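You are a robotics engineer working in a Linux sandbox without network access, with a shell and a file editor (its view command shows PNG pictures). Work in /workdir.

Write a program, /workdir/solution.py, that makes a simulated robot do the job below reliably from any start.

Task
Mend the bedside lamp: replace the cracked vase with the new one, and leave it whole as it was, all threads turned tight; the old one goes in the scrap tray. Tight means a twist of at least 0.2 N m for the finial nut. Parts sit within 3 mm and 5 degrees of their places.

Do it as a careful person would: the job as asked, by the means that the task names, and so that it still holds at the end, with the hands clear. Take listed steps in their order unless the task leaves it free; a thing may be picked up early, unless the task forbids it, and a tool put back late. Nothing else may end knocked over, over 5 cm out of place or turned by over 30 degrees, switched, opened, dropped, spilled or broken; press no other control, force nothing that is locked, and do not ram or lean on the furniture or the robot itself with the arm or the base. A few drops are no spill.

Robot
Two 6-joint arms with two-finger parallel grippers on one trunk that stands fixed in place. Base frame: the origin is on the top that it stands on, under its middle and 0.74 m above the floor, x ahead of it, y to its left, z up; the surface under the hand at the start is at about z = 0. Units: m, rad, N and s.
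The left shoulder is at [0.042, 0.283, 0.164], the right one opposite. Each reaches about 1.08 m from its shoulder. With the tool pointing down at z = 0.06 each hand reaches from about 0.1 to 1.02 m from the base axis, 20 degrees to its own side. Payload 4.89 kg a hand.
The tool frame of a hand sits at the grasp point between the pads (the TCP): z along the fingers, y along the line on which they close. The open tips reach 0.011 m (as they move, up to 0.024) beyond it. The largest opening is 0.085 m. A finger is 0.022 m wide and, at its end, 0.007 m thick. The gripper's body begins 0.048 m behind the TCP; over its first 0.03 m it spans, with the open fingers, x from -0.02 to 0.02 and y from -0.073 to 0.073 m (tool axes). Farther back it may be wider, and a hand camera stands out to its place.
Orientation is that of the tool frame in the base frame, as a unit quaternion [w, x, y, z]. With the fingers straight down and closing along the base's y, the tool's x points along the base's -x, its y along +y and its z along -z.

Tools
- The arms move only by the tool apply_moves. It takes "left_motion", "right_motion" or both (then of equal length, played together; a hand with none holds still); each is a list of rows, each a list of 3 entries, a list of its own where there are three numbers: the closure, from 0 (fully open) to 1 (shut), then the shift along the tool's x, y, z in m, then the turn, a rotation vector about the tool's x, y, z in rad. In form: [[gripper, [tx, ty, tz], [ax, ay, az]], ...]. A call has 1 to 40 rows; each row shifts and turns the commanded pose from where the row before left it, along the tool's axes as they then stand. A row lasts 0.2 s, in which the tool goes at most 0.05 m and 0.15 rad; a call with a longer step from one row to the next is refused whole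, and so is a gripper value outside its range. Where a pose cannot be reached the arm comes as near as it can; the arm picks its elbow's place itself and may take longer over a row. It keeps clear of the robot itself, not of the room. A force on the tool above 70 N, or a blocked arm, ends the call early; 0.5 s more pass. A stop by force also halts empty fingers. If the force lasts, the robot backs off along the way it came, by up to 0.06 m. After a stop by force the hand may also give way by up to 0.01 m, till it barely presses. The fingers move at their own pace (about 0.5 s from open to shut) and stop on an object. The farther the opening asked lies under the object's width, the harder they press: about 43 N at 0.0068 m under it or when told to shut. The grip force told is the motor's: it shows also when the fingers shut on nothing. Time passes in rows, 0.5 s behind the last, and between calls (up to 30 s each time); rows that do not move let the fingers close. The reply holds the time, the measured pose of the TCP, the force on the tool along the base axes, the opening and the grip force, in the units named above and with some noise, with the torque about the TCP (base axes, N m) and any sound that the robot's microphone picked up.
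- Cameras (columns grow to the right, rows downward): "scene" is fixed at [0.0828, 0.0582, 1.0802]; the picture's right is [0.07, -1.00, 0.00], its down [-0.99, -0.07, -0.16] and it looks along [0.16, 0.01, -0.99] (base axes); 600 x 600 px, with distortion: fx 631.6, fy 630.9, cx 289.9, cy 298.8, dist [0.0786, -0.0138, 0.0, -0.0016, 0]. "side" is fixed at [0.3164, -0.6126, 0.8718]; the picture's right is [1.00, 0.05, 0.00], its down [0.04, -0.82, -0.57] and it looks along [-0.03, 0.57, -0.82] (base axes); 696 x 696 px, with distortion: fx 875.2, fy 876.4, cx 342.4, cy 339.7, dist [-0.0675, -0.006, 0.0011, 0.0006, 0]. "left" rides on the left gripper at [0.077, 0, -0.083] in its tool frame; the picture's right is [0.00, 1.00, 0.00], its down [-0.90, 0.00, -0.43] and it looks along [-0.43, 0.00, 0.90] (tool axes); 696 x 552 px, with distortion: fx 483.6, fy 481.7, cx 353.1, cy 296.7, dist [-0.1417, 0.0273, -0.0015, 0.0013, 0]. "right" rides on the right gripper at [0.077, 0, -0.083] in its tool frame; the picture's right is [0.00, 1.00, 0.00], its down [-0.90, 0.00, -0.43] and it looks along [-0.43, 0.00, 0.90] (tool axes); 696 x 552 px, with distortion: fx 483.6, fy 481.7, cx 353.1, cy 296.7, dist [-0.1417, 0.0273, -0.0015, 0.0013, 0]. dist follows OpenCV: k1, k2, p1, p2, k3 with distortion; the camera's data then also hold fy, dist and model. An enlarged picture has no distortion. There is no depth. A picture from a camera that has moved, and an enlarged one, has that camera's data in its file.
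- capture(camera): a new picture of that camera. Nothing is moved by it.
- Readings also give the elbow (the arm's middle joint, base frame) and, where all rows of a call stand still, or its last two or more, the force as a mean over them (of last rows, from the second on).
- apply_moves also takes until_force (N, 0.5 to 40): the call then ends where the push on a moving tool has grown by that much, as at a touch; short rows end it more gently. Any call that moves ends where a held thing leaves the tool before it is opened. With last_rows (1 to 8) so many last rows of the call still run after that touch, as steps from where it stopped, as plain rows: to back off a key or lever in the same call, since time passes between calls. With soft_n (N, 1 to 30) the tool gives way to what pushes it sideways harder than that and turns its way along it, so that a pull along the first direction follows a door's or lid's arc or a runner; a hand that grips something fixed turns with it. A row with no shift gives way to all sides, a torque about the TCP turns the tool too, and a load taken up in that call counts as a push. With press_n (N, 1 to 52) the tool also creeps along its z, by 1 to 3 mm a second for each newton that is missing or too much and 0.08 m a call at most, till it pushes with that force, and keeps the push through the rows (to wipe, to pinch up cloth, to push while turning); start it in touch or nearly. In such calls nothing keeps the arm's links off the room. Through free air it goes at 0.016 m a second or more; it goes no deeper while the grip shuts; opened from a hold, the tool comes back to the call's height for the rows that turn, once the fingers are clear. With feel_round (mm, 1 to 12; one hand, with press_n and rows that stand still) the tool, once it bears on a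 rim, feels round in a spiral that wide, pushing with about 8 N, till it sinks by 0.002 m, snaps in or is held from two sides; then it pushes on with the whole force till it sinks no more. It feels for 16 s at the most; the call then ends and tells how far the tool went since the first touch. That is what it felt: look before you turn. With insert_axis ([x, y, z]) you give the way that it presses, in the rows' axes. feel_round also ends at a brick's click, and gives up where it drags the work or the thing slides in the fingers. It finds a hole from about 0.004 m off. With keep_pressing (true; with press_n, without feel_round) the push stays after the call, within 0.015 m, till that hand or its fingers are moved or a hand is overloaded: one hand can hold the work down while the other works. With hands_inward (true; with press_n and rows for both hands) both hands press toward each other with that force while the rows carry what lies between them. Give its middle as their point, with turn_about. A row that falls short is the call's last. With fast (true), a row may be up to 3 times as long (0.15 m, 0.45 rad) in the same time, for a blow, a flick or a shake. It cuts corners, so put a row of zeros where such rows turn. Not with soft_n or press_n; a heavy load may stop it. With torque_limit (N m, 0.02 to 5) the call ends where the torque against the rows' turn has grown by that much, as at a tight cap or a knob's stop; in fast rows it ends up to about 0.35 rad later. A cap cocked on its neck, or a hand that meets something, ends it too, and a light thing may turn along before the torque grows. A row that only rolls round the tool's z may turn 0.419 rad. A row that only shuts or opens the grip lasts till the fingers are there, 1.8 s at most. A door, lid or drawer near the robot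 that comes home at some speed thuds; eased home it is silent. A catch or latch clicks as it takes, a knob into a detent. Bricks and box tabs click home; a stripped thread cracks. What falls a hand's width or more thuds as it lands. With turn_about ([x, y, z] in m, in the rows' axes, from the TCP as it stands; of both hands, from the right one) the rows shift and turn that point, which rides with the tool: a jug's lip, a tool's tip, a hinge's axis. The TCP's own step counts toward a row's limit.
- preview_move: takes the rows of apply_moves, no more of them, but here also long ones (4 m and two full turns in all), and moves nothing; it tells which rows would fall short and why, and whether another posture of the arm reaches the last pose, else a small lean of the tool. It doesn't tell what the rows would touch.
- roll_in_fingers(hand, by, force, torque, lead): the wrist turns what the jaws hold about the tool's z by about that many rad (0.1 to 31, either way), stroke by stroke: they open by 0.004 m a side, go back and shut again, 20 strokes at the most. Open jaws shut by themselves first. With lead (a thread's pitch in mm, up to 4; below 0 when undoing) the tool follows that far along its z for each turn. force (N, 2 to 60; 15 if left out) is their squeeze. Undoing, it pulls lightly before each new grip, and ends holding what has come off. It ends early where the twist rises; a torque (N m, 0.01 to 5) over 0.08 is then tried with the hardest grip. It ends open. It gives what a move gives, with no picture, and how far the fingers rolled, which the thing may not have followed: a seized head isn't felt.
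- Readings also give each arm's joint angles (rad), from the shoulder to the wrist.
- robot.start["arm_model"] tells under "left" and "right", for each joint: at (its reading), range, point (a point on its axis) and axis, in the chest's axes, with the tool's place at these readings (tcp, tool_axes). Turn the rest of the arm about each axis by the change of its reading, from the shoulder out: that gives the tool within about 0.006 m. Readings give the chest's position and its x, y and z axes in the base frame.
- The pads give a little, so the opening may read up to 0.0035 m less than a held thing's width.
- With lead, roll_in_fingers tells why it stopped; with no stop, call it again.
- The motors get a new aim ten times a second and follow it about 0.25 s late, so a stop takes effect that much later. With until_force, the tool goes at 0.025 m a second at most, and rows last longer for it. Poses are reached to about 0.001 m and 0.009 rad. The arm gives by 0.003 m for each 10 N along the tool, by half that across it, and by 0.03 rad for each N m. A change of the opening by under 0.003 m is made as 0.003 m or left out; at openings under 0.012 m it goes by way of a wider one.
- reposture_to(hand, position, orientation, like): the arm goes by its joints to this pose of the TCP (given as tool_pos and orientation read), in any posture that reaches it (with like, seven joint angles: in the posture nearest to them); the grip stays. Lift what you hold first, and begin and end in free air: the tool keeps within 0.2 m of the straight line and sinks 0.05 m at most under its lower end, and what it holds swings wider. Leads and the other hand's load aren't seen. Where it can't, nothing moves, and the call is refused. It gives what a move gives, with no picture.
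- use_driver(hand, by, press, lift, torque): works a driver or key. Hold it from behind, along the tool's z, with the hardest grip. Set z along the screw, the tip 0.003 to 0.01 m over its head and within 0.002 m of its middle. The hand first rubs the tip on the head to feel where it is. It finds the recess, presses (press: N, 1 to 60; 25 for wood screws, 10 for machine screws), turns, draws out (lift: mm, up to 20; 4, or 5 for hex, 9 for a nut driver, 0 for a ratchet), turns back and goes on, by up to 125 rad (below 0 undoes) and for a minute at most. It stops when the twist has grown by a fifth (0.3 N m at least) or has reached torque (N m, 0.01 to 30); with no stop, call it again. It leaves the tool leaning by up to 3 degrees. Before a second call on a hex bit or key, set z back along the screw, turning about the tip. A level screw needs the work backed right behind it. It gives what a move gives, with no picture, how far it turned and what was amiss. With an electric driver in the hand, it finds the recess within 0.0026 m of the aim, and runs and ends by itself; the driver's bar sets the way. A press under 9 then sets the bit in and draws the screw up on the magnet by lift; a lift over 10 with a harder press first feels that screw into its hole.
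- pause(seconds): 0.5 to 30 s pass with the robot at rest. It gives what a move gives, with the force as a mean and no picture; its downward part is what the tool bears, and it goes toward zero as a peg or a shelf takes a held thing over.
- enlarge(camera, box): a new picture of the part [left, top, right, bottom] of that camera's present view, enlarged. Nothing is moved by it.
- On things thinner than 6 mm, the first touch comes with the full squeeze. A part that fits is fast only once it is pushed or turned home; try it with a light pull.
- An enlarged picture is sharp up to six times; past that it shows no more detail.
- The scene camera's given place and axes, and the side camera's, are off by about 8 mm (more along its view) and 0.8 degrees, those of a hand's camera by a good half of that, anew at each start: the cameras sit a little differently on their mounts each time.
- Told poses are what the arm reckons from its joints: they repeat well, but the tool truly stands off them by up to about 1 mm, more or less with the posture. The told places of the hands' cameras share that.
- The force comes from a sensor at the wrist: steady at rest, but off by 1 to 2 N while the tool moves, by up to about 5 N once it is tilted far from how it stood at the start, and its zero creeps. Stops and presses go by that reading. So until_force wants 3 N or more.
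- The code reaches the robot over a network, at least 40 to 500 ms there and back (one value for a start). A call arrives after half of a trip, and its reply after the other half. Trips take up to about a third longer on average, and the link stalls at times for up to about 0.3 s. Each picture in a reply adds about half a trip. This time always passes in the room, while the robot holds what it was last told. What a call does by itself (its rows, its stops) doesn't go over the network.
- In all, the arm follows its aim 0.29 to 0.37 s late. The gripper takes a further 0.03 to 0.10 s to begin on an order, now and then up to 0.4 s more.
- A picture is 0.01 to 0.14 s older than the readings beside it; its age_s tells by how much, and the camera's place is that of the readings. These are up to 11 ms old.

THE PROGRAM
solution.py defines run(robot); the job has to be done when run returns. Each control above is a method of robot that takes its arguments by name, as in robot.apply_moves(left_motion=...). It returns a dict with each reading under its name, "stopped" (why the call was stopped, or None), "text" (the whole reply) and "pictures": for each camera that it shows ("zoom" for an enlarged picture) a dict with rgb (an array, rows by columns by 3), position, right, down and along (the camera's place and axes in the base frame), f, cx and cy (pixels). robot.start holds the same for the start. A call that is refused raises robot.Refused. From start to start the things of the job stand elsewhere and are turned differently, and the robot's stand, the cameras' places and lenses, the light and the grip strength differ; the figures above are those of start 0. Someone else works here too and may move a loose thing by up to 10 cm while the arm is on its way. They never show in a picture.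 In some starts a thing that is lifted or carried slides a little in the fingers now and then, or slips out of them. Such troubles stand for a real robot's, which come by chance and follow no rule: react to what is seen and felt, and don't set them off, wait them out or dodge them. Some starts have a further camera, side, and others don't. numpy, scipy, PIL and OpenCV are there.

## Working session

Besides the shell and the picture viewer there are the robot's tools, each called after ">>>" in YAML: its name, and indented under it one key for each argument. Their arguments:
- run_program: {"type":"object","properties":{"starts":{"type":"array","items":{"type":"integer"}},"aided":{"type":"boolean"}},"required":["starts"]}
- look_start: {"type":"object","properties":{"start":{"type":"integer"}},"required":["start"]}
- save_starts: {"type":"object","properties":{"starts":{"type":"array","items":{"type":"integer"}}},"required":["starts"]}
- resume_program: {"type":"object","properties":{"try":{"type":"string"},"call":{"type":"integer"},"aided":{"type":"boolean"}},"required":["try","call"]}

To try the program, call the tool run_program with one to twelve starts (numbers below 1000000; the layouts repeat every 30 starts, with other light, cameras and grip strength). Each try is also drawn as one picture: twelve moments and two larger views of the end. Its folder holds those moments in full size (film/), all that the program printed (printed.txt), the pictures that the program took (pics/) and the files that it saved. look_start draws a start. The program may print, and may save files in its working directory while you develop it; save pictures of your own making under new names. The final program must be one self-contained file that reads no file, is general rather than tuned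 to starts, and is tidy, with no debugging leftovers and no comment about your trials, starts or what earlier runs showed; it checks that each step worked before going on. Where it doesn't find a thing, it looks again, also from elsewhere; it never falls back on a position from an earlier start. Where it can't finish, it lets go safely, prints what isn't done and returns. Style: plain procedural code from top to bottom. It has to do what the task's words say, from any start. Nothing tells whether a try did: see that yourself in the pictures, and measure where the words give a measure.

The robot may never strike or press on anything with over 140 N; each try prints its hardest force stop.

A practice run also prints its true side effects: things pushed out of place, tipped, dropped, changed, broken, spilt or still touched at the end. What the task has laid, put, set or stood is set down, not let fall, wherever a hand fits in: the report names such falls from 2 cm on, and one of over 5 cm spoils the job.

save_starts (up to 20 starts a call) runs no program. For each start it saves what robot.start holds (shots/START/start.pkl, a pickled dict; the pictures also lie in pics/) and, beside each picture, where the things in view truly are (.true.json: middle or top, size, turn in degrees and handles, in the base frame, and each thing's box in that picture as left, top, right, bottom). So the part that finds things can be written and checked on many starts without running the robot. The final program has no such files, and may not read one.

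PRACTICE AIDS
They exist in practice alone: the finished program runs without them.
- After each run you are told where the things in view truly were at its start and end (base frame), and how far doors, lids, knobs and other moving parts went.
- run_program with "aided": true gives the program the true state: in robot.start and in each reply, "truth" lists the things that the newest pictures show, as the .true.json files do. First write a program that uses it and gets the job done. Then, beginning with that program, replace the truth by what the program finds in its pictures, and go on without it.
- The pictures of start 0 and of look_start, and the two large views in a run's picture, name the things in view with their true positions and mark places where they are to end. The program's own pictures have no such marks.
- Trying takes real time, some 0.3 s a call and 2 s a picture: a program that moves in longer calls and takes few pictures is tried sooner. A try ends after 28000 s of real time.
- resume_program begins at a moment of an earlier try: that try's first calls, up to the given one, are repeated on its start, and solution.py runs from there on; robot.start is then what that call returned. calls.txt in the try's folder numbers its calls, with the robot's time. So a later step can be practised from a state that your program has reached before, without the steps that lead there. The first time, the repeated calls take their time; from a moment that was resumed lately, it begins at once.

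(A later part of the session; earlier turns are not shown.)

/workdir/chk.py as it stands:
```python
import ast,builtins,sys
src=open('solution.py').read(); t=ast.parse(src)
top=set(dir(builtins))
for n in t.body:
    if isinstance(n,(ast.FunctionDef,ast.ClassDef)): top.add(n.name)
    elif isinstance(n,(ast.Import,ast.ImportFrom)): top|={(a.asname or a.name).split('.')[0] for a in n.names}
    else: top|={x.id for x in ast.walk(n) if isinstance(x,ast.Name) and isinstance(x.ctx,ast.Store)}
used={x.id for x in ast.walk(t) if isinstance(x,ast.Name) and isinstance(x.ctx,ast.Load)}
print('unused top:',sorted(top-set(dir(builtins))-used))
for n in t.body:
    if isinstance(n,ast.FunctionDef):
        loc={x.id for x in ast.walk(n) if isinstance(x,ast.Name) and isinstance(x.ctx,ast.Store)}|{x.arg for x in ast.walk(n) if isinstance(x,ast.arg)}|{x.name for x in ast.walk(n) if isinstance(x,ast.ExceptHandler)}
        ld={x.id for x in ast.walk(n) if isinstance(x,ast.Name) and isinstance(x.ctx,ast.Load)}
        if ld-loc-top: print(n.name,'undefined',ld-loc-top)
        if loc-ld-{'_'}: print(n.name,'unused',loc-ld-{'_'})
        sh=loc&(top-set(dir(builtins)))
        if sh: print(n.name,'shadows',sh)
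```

>>> run_program:
  starts: [1224,1225,1226,1227,1228,1229,1230,1231,1232,1233,1234,1235]

```text
start 1224: the program ran to its end; ended at 624 s after 360 calls; force stops 0; side effects: none; picture: runs/032_start1224/film.png
truly, at the start (base frame, m): new vase middle [0.202, 0.157, 0.043], turned -27.0 degrees; brass vase cap middle [0.275, 0.0, 0.116], turned -90.0 degrees; opal diffuser middle [0.275, 0.0, 0.158], turned -90.0 degrees; pleated bedside shade middle [0.275, 0.0, 0.161], turned -90.0 degrees; finial nut middle [0.275, 0.0, 0.224], turned -90.0 degrees; cracked vase middle [0.275, 0.0, 0.067], turned -90.0 degrees; old scrap top [0.274, -0.198, 0.004], turned -72.0 degrees; leaflet middle [0.516, -0.068, 0.133], turned -97.0 degrees
truly, at the end (base frame, m): new vase middle [0.275, 0.0, 0.067], turned -68.0 degrees; brass vase cap middle [0.275, 0.0, 0.116], turned 15.0 degrees; opal diffuser middle [0.275, -0.001, 0.158], turned -112.0 degrees; pleated bedside shade middle [0.275, 0.0, 0.161], turned -88.0 degrees; finial nut middle [0.275, 0.0, 0.224], turned 50.0 degrees; cracked vase middle [0.275, -0.199, 0.047], turned 118.0 degrees; old scrap top [0.274, -0.198, 0.004], turned -72.0 degrees; weighted lamp foot middle [0.275, 0.0, 0.109], turned -90.0 degrees; leaflet middle [0.516, -0.068, 0.133], turned -97.0 degrees; scrap tray middle [0.274, -0.198, 0.015], turned -72.0 degrees
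The cap is not where it was expected.
The finial bears a twist of 0.37 N m.
The lamp is mended and the cracked vase is in the scrap tray.

start 1225: the program ran to its end; ended at 615 s after 386 calls; force stops 0; side effects: none; picture: runs/032_start1225/film.png
truly, at the start (base frame, m): new vase middle [0.205, 0.086, 0.043], turned 121.0 degrees; brass vase cap middle [0.325, 0.0, 0.116], turned -90.0 degrees; opal diffuser middle [0.325, 0.0, 0.158], turned -90.0 degrees; pleated bedside shade middle [0.325, 0.0, 0.161], turned -90.0 degrees; finial nut middle [0.325, 0.0, 0.224], turned -90.0 degrees; cracked vase middle [0.325, 0.0, 0.067], turned -90.0 degrees; old scrap top [0.342, -0.361, 0.004], turned -58.0 degrees; leaflet middle [0.602, -0.016, 0.133], turned -91.0 degrees; weighted lamp foot middle [0.325, 0.0, 0.109], turned -90.0 degrees
truly, at the end (base frame, m): new vase middle [0.326, 0.0, 0.067], turned 138.0 degrees; brass vase cap middle [0.325, 0.001, 0.116], turned -92.0 degrees; opal diffuser middle [0.325, 0.0, 0.158], turned -127.0 degrees; pleated bedside shade middle [0.325, 0.0, 0.161], turned -89.0 degrees; finial nut middle [0.325, 0.0, 0.224], turned 89.0 degrees; cracked vase middle [0.345, -0.361, 0.047], turned 84.0 degrees; old scrap top [0.342, -0.361, 0.004], turned -58.0 degrees; weighted lamp foot middle [0.325, 0.0, 0.109], turned -90.0 degrees; leaflet middle [0.602, -0.016, 0.133], turned -91.0 degrees
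The finial has slipped out of the fingers.
The cap has slid in the fingers.
The finial bears a twist of 0.38 N m.
The lamp is mended and the cracked vase is in the scrap tray.

start 1226: the program ran to its end; ended at 588 s after 356 calls; force stops 0; side effects: none; picture: runs/032_start1226/film.png
truly, at the start (base frame, m): new vase middle [0.223, 0.184, 0.043], turned 159.0 degrees; brass vase cap middle [0.225, 0.05, 0.116], turned -90.0 degrees; opal diffuser middle [0.225, 0.05, 0.158], turned -90.0 degrees; pleated bedside shade middle [0.225, 0.05, 0.161], turned -90.0 degrees; finial nut middle [0.225, 0.05, 0.224], turned -90.0 degrees; cracked vase middle [0.225, 0.05, 0.067], turned -90.0 degrees; old scrap top [0.198, -0.191, 0.004], turned -81.0 degrees; leaflet middle [0.501, -0.065, 0.133], turned -89.0 degrees
truly, at the end (base frame, m): new vase middle [0.225, 0.05, 0.067], turned 104.0 degrees; brass vase cap middle [0.225, 0.05, 0.116], turned -90.0 degrees; opal diffuser middle [0.225, 0.05, 0.158], turned -90.0 degrees; pleated bedside shade middle [0.225, 0.05, 0.161], turned -90.0 degrees; finial nut middle [0.225, 0.05, 0.224], turned 51.0 degrees; cracked vase middle [0.198, -0.191, 0.047], turned -12.0 degrees; old scrap top [0.198, -0.191, 0.004], turned -81.0 degrees; weighted lamp foot middle [0.225, 0.05, 0.109], turned -90.0 degrees; leaflet middle [0.501, -0.065, 0.133], turned -89.0 degrees; scrap tray middle [0.198, -0.191, 0.015], turned -81.0 degrees
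The finial bears a twist of 0.35 N m.
The lamp is mended and the cracked vase is in the scrap tray.

start 1227: the program ran to its end; ended at 650 s after 401 calls; force stops 0; side effects: none; picture: runs/032_start1227/film.png
truly, at the start (base frame, m): new vase middle [0.251, 0.306, 0.043], turned 142.0 degrees; opal diffuser middle [0.325, 0.15, 0.158], turned -90.0 degrees; pleated bedside shade middle [0.325, 0.15, 0.161], turned -90.0 degrees; finial nut middle [0.325, 0.15, 0.224], turned -90.0 degrees; cracked vase middle [0.325, 0.15, 0.067], turned -90.0 degrees; old scrap top [0.371, -0.225, 0.004], turned -109.0 degrees
truly, at the end (base frame, m): new vase middle [0.325, 0.149, 0.067], turned 130.0 degrees; brass vase cap middle [0.325, 0.15, 0.116], turned -81.0 degrees; opal diffuser middle [0.325, 0.149, 0.158], turned -91.0 degrees; pleated bedside shade middle [0.325, 0.15, 0.161], turned -88.0 degrees; finial nut middle [0.325, 0.15, 0.224], turned 56.0 degrees; cracked vase middle [0.372, -0.224, 0.047], turned 160.0 degrees; old scrap top [0.371, -0.225, 0.004], turned -109.0 degrees; weighted lamp foot middle [0.325, 0.15, 0.109], turned -90.0 degrees; leaflet middle [0.571, 0.254, 0.133], turned -80.0 degrees
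The finial bears a twist of 0.39 N m.
The lamp is mended and the cracked vase is in the scrap tray.

start 1228: the program ran to its end; ended at 719 s after 381 calls; force stops 0; side effects: none; picture: runs/032_start1228/film.png
truly, at the start (base frame, m): new vase middle [0.232, 0.285, 0.043], turned 20.0 degrees; opal diffuser middle [0.275, 0.15, 0.158], turned -90.0 degrees; pleated bedside shade middle [0.275, 0.15, 0.161], turned -90.0 degrees; finial nut middle [0.275, 0.15, 0.224], turned -90.0 degrees; cracked vase middle [0.275, 0.15, 0.067], turned -90.0 degrees; old scrap top [0.334, -0.207, 0.004], turned -87.0 degrees; leaflet middle [0.494, 0.201, 0.133], turned -92.0 degrees; scrap tray middle [0.334, -0.207, 0.015], turned -87.0 degrees
truly, at the end (base frame, m): new vase middle [0.275, 0.151, 0.067], turned 23.0 degrees; brass vase cap middle [0.275, 0.151, 0.116], turned -77.0 degrees; opal diffuser middle [0.275, 0.15, 0.158], turned -89.0 degrees; pleated bedside shade middle [0.274, 0.15, 0.161], turned -89.0 degrees; finial nut middle [0.275, 0.15, 0.224], turned 62.0 degrees; cracked vase middle [0.335, -0.207, 0.047], turned 160.0 degrees; old scrap top [0.334, -0.207, 0.004], turned -87.0 degrees; weighted lamp foot middle [0.275, 0.15, 0.109], turned -90.0 degrees; leaflet middle [0.494, 0.201, 0.133], turned -92.0 degrees
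The finial bears a twist of 0.37 N m.
The lamp is mended and the cracked vase is in the scrap tray.

start 1229: the program ran to its end; ended at 570 s after 341 calls; force stops 0; side effects: none; picture: runs/032_start1229/film.png
truly, at the start (base frame, m): new vase middle [0.379, 0.227, 0.043], turned -82.0 degrees; opal diffuser middle [0.275, 0.1, 0.158], turned -90.0 degrees; pleated bedside shade middle [0.275, 0.1, 0.161], turned -90.0 degrees; finial nut middle [0.275, 0.1, 0.224], turned -90.0 degrees; cracked vase middle [0.275, 0.1, 0.067], turned -90.0 degrees; old scrap top [0.288, -0.22, 0.004], turned -114.0 degrees; leaflet middle [0.571, 0.012, 0.133], turned -85.0 degrees
truly, at the end (base frame, m): new vase middle [0.274, 0.1, 0.067], turned -105.0 degrees; brass vase cap middle [0.275, 0.101, 0.116], turned -136.0 degrees; opal diffuser middle [0.275, 0.1, 0.158], turned -86.0 degrees; pleated bedside shade middle [0.275, 0.1, 0.161], turned -88.0 degrees; finial nut middle [0.275, 0.1, 0.224], turned 66.0 degrees; cracked vase middle [0.29, -0.22, 0.047], turned 151.0 degrees; old scrap top [0.288, -0.22, 0.004], turned -114.0 degrees; weighted lamp foot middle [0.275, 0.1, 0.109], turned -90.0 degrees; leaflet middle [0.571, 0.012, 0.133], turned -85.0 degrees
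The finial bears a twist of 0.35 N m.
The lamp is mended and the cracked vase is in the scrap tray.

start 1230: the program ran to its end; ended at 656 s after 348 calls; force stops 0; side effects: none; picture: runs/032_start1230/film.png
truly, at the start (base frame, m): new vase middle [0.213, 0.116, 0.043], turned 1.0 degrees; brass vase cap middle [0.325, 0.05, 0.116], turned -90.0 degrees; opal diffuser middle [0.325, 0.05, 0.158], turned -90.0 degrees; pleated bedside shade middle [0.325, 0.05, 0.161], turned -90.0 degrees; finial nut middle [0.325, 0.05, 0.224], turned -90.0 degrees; cracked vase middle [0.325, 0.05, 0.067], turned -90.0 degrees; old scrap top [0.353, -0.22, 0.004], turned -113.0 degrees; leaflet middle [0.611, 0.026, 0.133], turned -92.0 degrees; scrap tray middle [0.353, -0.22, 0.015], turned -113.0 degrees
truly, at the end (base frame, m): new vase middle [0.325, 0.051, 0.067], turned -26.0 degrees; brass vase cap middle [0.325, 0.051, 0.116], turned -87.0 degrees; opal diffuser middle [0.325, 0.05, 0.158], turned -89.0 degrees; pleated bedside shade middle [0.325, 0.05, 0.161], turned -89.0 degrees; finial nut middle [0.325, 0.05, 0.224], turned 63.0 degrees; cracked vase middle [0.354, -0.221, 0.047], turned 156.0 degrees; old scrap top [0.353, -0.22, 0.004], turned -113.0 degrees; weighted lamp foot middle [0.325, 0.05, 0.109], turned -90.0 degrees; leaflet middle [0.611, 0.026, 0.133], turned -92.0 degrees
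The finial bears a twist of 0.39 N m.
The lamp is mended and the cracked vase is in the scrap tray.

start 1231: the program ran to its end; ended at 722 s after 413 calls; force stops 0; side effects: none; picture: runs/032_start1231/film.png
truly, at the start (base frame, m): new vase middle [0.284, 0.235, 0.043], turned -161.0 degrees; brass vase cap middle [0.325, 0.0, 0.116], turned -90.0 degrees; opal diffuser middle [0.325, 0.0, 0.158], turned -90.0 degrees; pleated bedside shade middle [0.325, 0.0, 0.161], turned -90.0 degrees; finial nut middle [0.325, 0.0, 0.224], turned -90.0 degrees; cracked vase middle [0.325, 0.0, 0.067], turned -90.0 degrees; old scrap top [0.386, -0.319, 0.004], turned -113.0 degrees; leaflet middle [0.534, 0.086, 0.133], turned -89.0 degrees; scrap tray middle [0.386, -0.319, 0.015], turned -113.0 degrees
truly, at the end (base frame, m): new vase middle [0.326, 0.0, 0.067], turned -73.0 degrees; brass vase cap middle [0.326, 0.0, 0.116], turned -92.0 degrees; opal diffuser middle [0.325, 0.001, 0.158], turned -93.0 degrees; pleated bedside shade middle [0.325, 0.0, 0.161], turned -92.0 degrees; finial nut middle [0.325, 0.0, 0.224], turned 77.0 degrees; cracked vase middle [0.386, -0.317, 0.047], turned 116.0 degrees; old scrap top [0.386, -0.319, 0.004], turned -113.0 degrees; weighted lamp foot middle [0.325, 0.0, 0.109], turned -90.0 degrees; leaflet middle [0.534, 0.086, 0.133], turned -89.0 degrees
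The new vase is not where it was expected.
The diffuser has slid in the fingers.
The finial bears a twist of 0.33 N m.
The lamp is mended and the cracked vase is in the scrap tray.

start 1232: the program ran to its end; ended at 634 s after 347 calls; force stops 0; side effects: none; picture: runs/032_start1232/film.png
truly, at the start (base frame, m): new vase middle [0.041, 0.115, 0.043], turned 47.0 degrees; opal diffuser middle [0.225, 0.05, 0.158], turned -90.0 degrees; pleated bedside shade middle [0.225, 0.05, 0.161], turned -90.0 degrees; finial nut middle [0.225, 0.05, 0.224], turned -90.0 degrees; cracked vase middle [0.225, 0.05, 0.067], turned -90.0 degrees; old scrap top [0.307, -0.263, 0.004], turned -85.0 degrees; leaflet middle [0.499, 0.112, 0.133], turned -95.0 degrees
truly, at the end (base frame, m): new vase middle [0.225, 0.051, 0.067], turned 22.0 degrees; brass vase cap middle [0.225, 0.051, 0.116], turned -90.0 degrees; opal diffuser middle [0.225, 0.051, 0.158], turned -91.0 degrees; pleated bedside shade middle [0.225, 0.05, 0.161], turned -89.0 degrees; finial nut middle [0.225, 0.05, 0.224], turned 55.0 degrees; cracked vase middle [0.308, -0.263, 0.047], turned 128.0 degrees; old scrap top [0.307, -0.263, 0.004], turned -85.0 degrees; weighted lamp foot middle [0.225, 0.05, 0.109], turned -90.0 degrees; leaflet middle [0.499, 0.112, 0.133], turned -95.0 degrees
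The new vase is not where it was expected.
The finial bears a twist of 0.36 N m.
The lamp is mended and the cracked vase is in the scrap tray.

start 1233: the program ran to its end; ended at 774 s after 376 calls; force stops 0; side effects: none; picture: runs/032_start1233/film.png
truly, at the start (base frame, m): new vase middle [0.328, 0.209, 0.043], turned -178.0 degrees; opal diffuser middle [0.275, 0.1, 0.158], turned -90.0 degrees; pleated bedside shade middle [0.275, 0.1, 0.161], turned -90.0 degrees; finial nut middle [0.275, 0.1, 0.224], turned -90.0 degrees; cracked vase middle [0.275, 0.1, 0.067], turned -90.0 degrees; old scrap top [0.385, -0.217, 0.004], turned -86.0 degrees; leaflet middle [0.534, 0.121, 0.133], turned -91.0 degrees
truly, at the end (base frame, m): new vase middle [0.275, 0.099, 0.067], turned 135.0 degrees; opal diffuser middle [0.275, 0.1, 0.158], turned -89.0 degrees; pleated bedside shade middle [0.275, 0.1, 0.161], turned -89.0 degrees; finial nut middle [0.275, 0.1, 0.224], turned 61.0 degrees; cracked vase middle [0.387, -0.217, 0.047], turned 179.0 degrees; old scrap top [0.385, -0.217, 0.004], turned -86.0 degrees; weighted lamp foot middle [0.275, 0.1, 0.109], turned -90.0 degrees; leaflet middle [0.534, 0.121, 0.133], turned -91.0 degrees
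The shade has slipped out of the fingers.
The finial bears a twist of 0.37 N m.
The lamp is mended and the cracked vase is in the scrap tray.

start 1234: the program ran to its end; ended at 690 s after 351 calls; force stops 0; side effects: none; picture: runs/032_start1234/film.png
truly, at the start (base frame, m): new vase middle [0.243, 0.144, 0.043], turned 172.0 degrees; opal diffuser middle [0.325, 0.0, 0.158], turned -90.0 degrees; pleated bedside shade middle [0.325, 0.0, 0.161], turned -90.0 degrees; finial nut middle [0.325, 0.0, 0.224], turned -90.0 degrees; cracked vase middle [0.325, 0.0, 0.067], turned -90.0 degrees; old scrap top [0.377, -0.208, 0.004], turned -125.0 degrees; leaflet middle [0.618, -0.032, 0.133], turned -93.0 degrees; scrap tray middle [0.377, -0.208, 0.015], turned -125.0 degrees
truly, at the end (base frame, m): new vase middle [0.325, 0.0, 0.067], turned -170.0 degrees; brass vase cap middle [0.325, 0.0, 0.116], turned -91.0 degrees; opal diffuser middle [0.325, -0.001, 0.158], turned -90.0 degrees; pleated bedside shade middle [0.325, 0.0, 0.161], turned -88.0 degrees; finial nut middle [0.325, 0.0, 0.224], turned 48.0 degrees; cracked vase middle [0.379, -0.209, 0.047], turned 149.0 degrees; old scrap top [0.377, -0.208, 0.004], turned -125.0 degrees; weighted lamp foot middle [0.325, 0.0, 0.109], turned -90.0 degrees; leaflet middle [0.618, -0.032, 0.133], turned -93.0 degrees; scrap tray middle [0.377, -0.208, 0.015], turned -125.0 degrees
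The finial bears a twist of 0.35 N m.
The lamp is mended and the cracked vase is in the scrap tray.

start 1235: the program ran to its end; ended at 778 s after 390 calls; force stops 0; side effects: none; picture: runs/032_start1235/film.png
truly, at the start (base frame, m): new vase middle [0.143, 0.214, 0.043], turned 141.0 degrees; brass vase cap middle [0.275, 0.1, 0.116], turned -90.0 degrees; opal diffuser middle [0.275, 0.1, 0.158], turned -90.0 degrees; pleated bedside shade middle [0.275, 0.1, 0.161], turned -90.0 degrees; finial nut middle [0.275, 0.1, 0.224], turned -90.0 degrees; cracked vase middle [0.275, 0.1, 0.067], turned -90.0 degrees; old scrap top [0.4, -0.23, 0.004], turned -92.0 degrees
truly, at the end (base frame, m): new vase middle [0.276, 0.1, 0.067], turned 102.0 degrees; brass vase cap middle [0.276, 0.1, 0.116], turned -89.0 degrees; opal diffuser middle [0.275, 0.099, 0.158], turned -89.0 degrees; pleated bedside shade middle [0.275, 0.1, 0.161], turned -89.0 degrees; finial nut middle [0.275, 0.1, 0.224], turned 59.0 degrees; cracked vase middle [0.403, -0.23, 0.047], turned 168.0 degrees; old scrap top [0.4, -0.23, 0.004], turned -92.0 degrees; weighted lamp foot middle [0.275, 0.1, 0.109], turned -90.0 degrees; leaflet middle [0.586, 0.089, 0.133], turned -88.0 degrees
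The shade is not where it was expected.
The finial bears a twist of 0.42 N m.
The lamp is mended and the cracked vase is in the scrap tray.
```

View /workdir/runs/032_start1233/film.png

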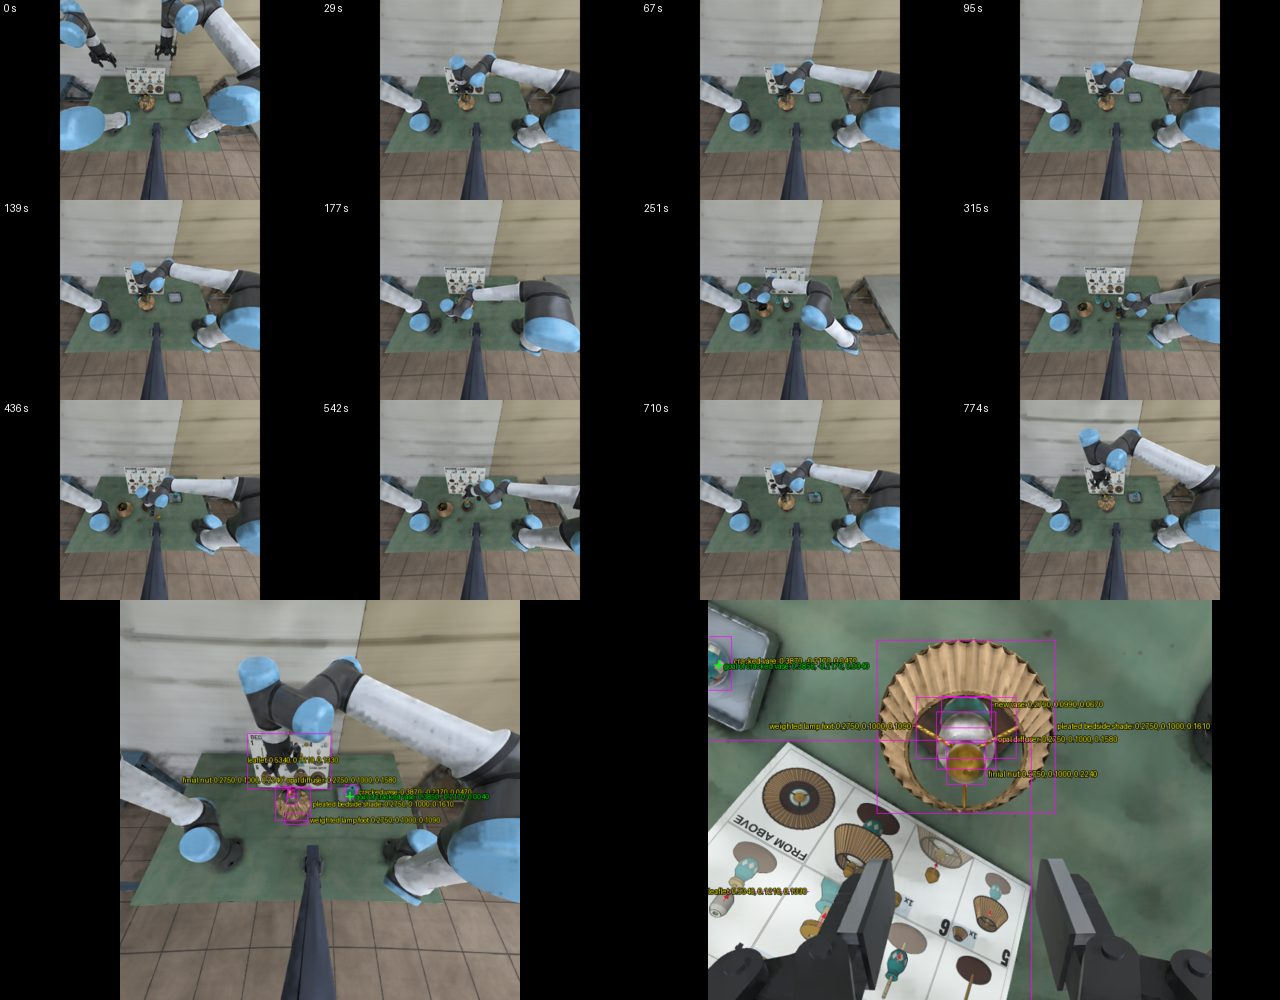

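View /workdir/runs/032_start1225/film.png

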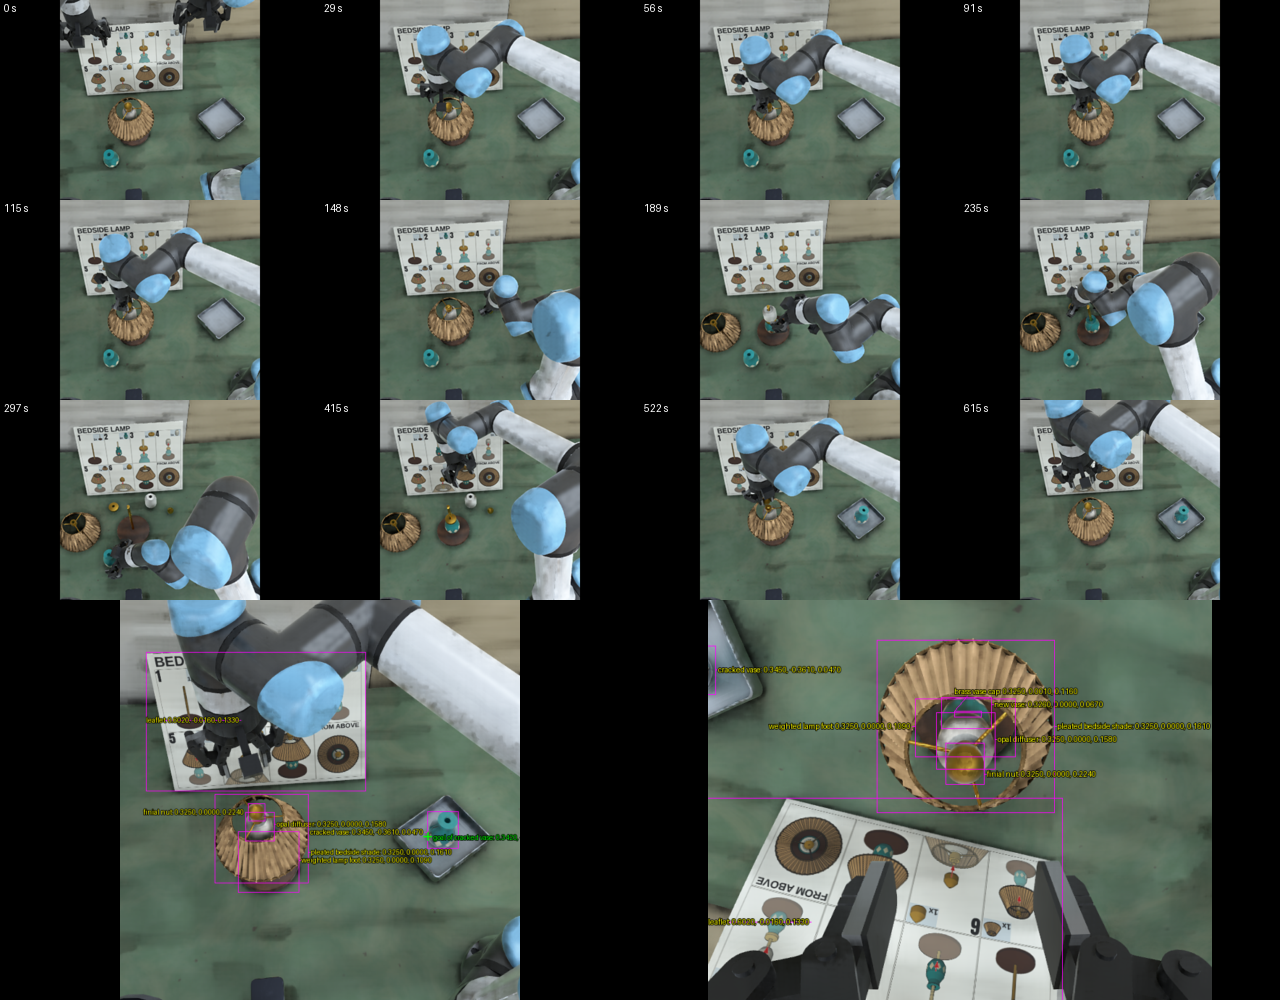

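```bash
cd /workdir && cp solution.py final_032.py && md5sum solution.py runs/032_start1233/solution.py && grep -n -i -E "left the tool|thud|crack|heard" runs/032_start*/calls.txt | cut -c1-220 | head -20; head -5 runs/032_start1233/calls.txt | cut -c1-200; ls runs/032_start1233/pics | tail -5; ls runs/032_start1233/film
```

```text
ff3e373bc2a96a669c4b53803bdcbaba  solution.py
ff3e373bc2a96a669c4b53803bdcbaba  runs/032_start1233/solution.py
1 0.3 s preview_move
2 2.8 s apply_moves
3 8.2 s apply_moves
4 8.7 s preview_move
5 11.4 s apply_moves
382_right.png
385_right.json
385_right.png
424_right.json
424_right.png
00_0s.png
01_29s.png
02_67s.png
03_95s.png
04_139s.png
05_177s.png
06_251s.png
07_315s.png
08_436s.png
09_542s.png
10_710s.png
11_774s.png
```

```bash
cd /workdir && cmp solution.py runs/032_start1224/solution.py && echo same && wc -l solution.py && grep -n -E "^(import|from) " solution.py && echo '--- file access / aids / leftovers:' && grep -n -i -E "\bopen\(|pickle|imread|imwrite|np\.load|np\.save|truth|debug|TODO|trial|start ?[0-9]|earlier run" solution.py; echo '--- prints:'; grep -n "print(" solution.py; python3 chk.py
```

```text
same
1576 solution.py
7:from types import SimpleNamespace
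9:import cv2
10:import numpy as np
11:from scipy.ndimage import convolve1d
12:from scipy.sparse.csgraph import dijkstra
13:from scipy.spatial import cKDTree
14:from scipy.spatial.transform import Rotation
--- file access / aids / leftovers:
--- prints:
969:        print(f"The {name} is not where it was expected.")
1049:        print(f"The {now.held} has slid in the fingers.")
1213:        print(f"The {name} has slipped out of the fingers.")
1480:    print(f"The finial bears a twist of {np.mean(twists[-2:]):.2f} N m.")
1572:        print("The lamp is mended and the cracked vase is in the scrap tray.")
1575:        print(f"Stopped: {trouble}. Not done: {', '.join(undone)}.")
unused top: ['run']
work_through unused {None}
```

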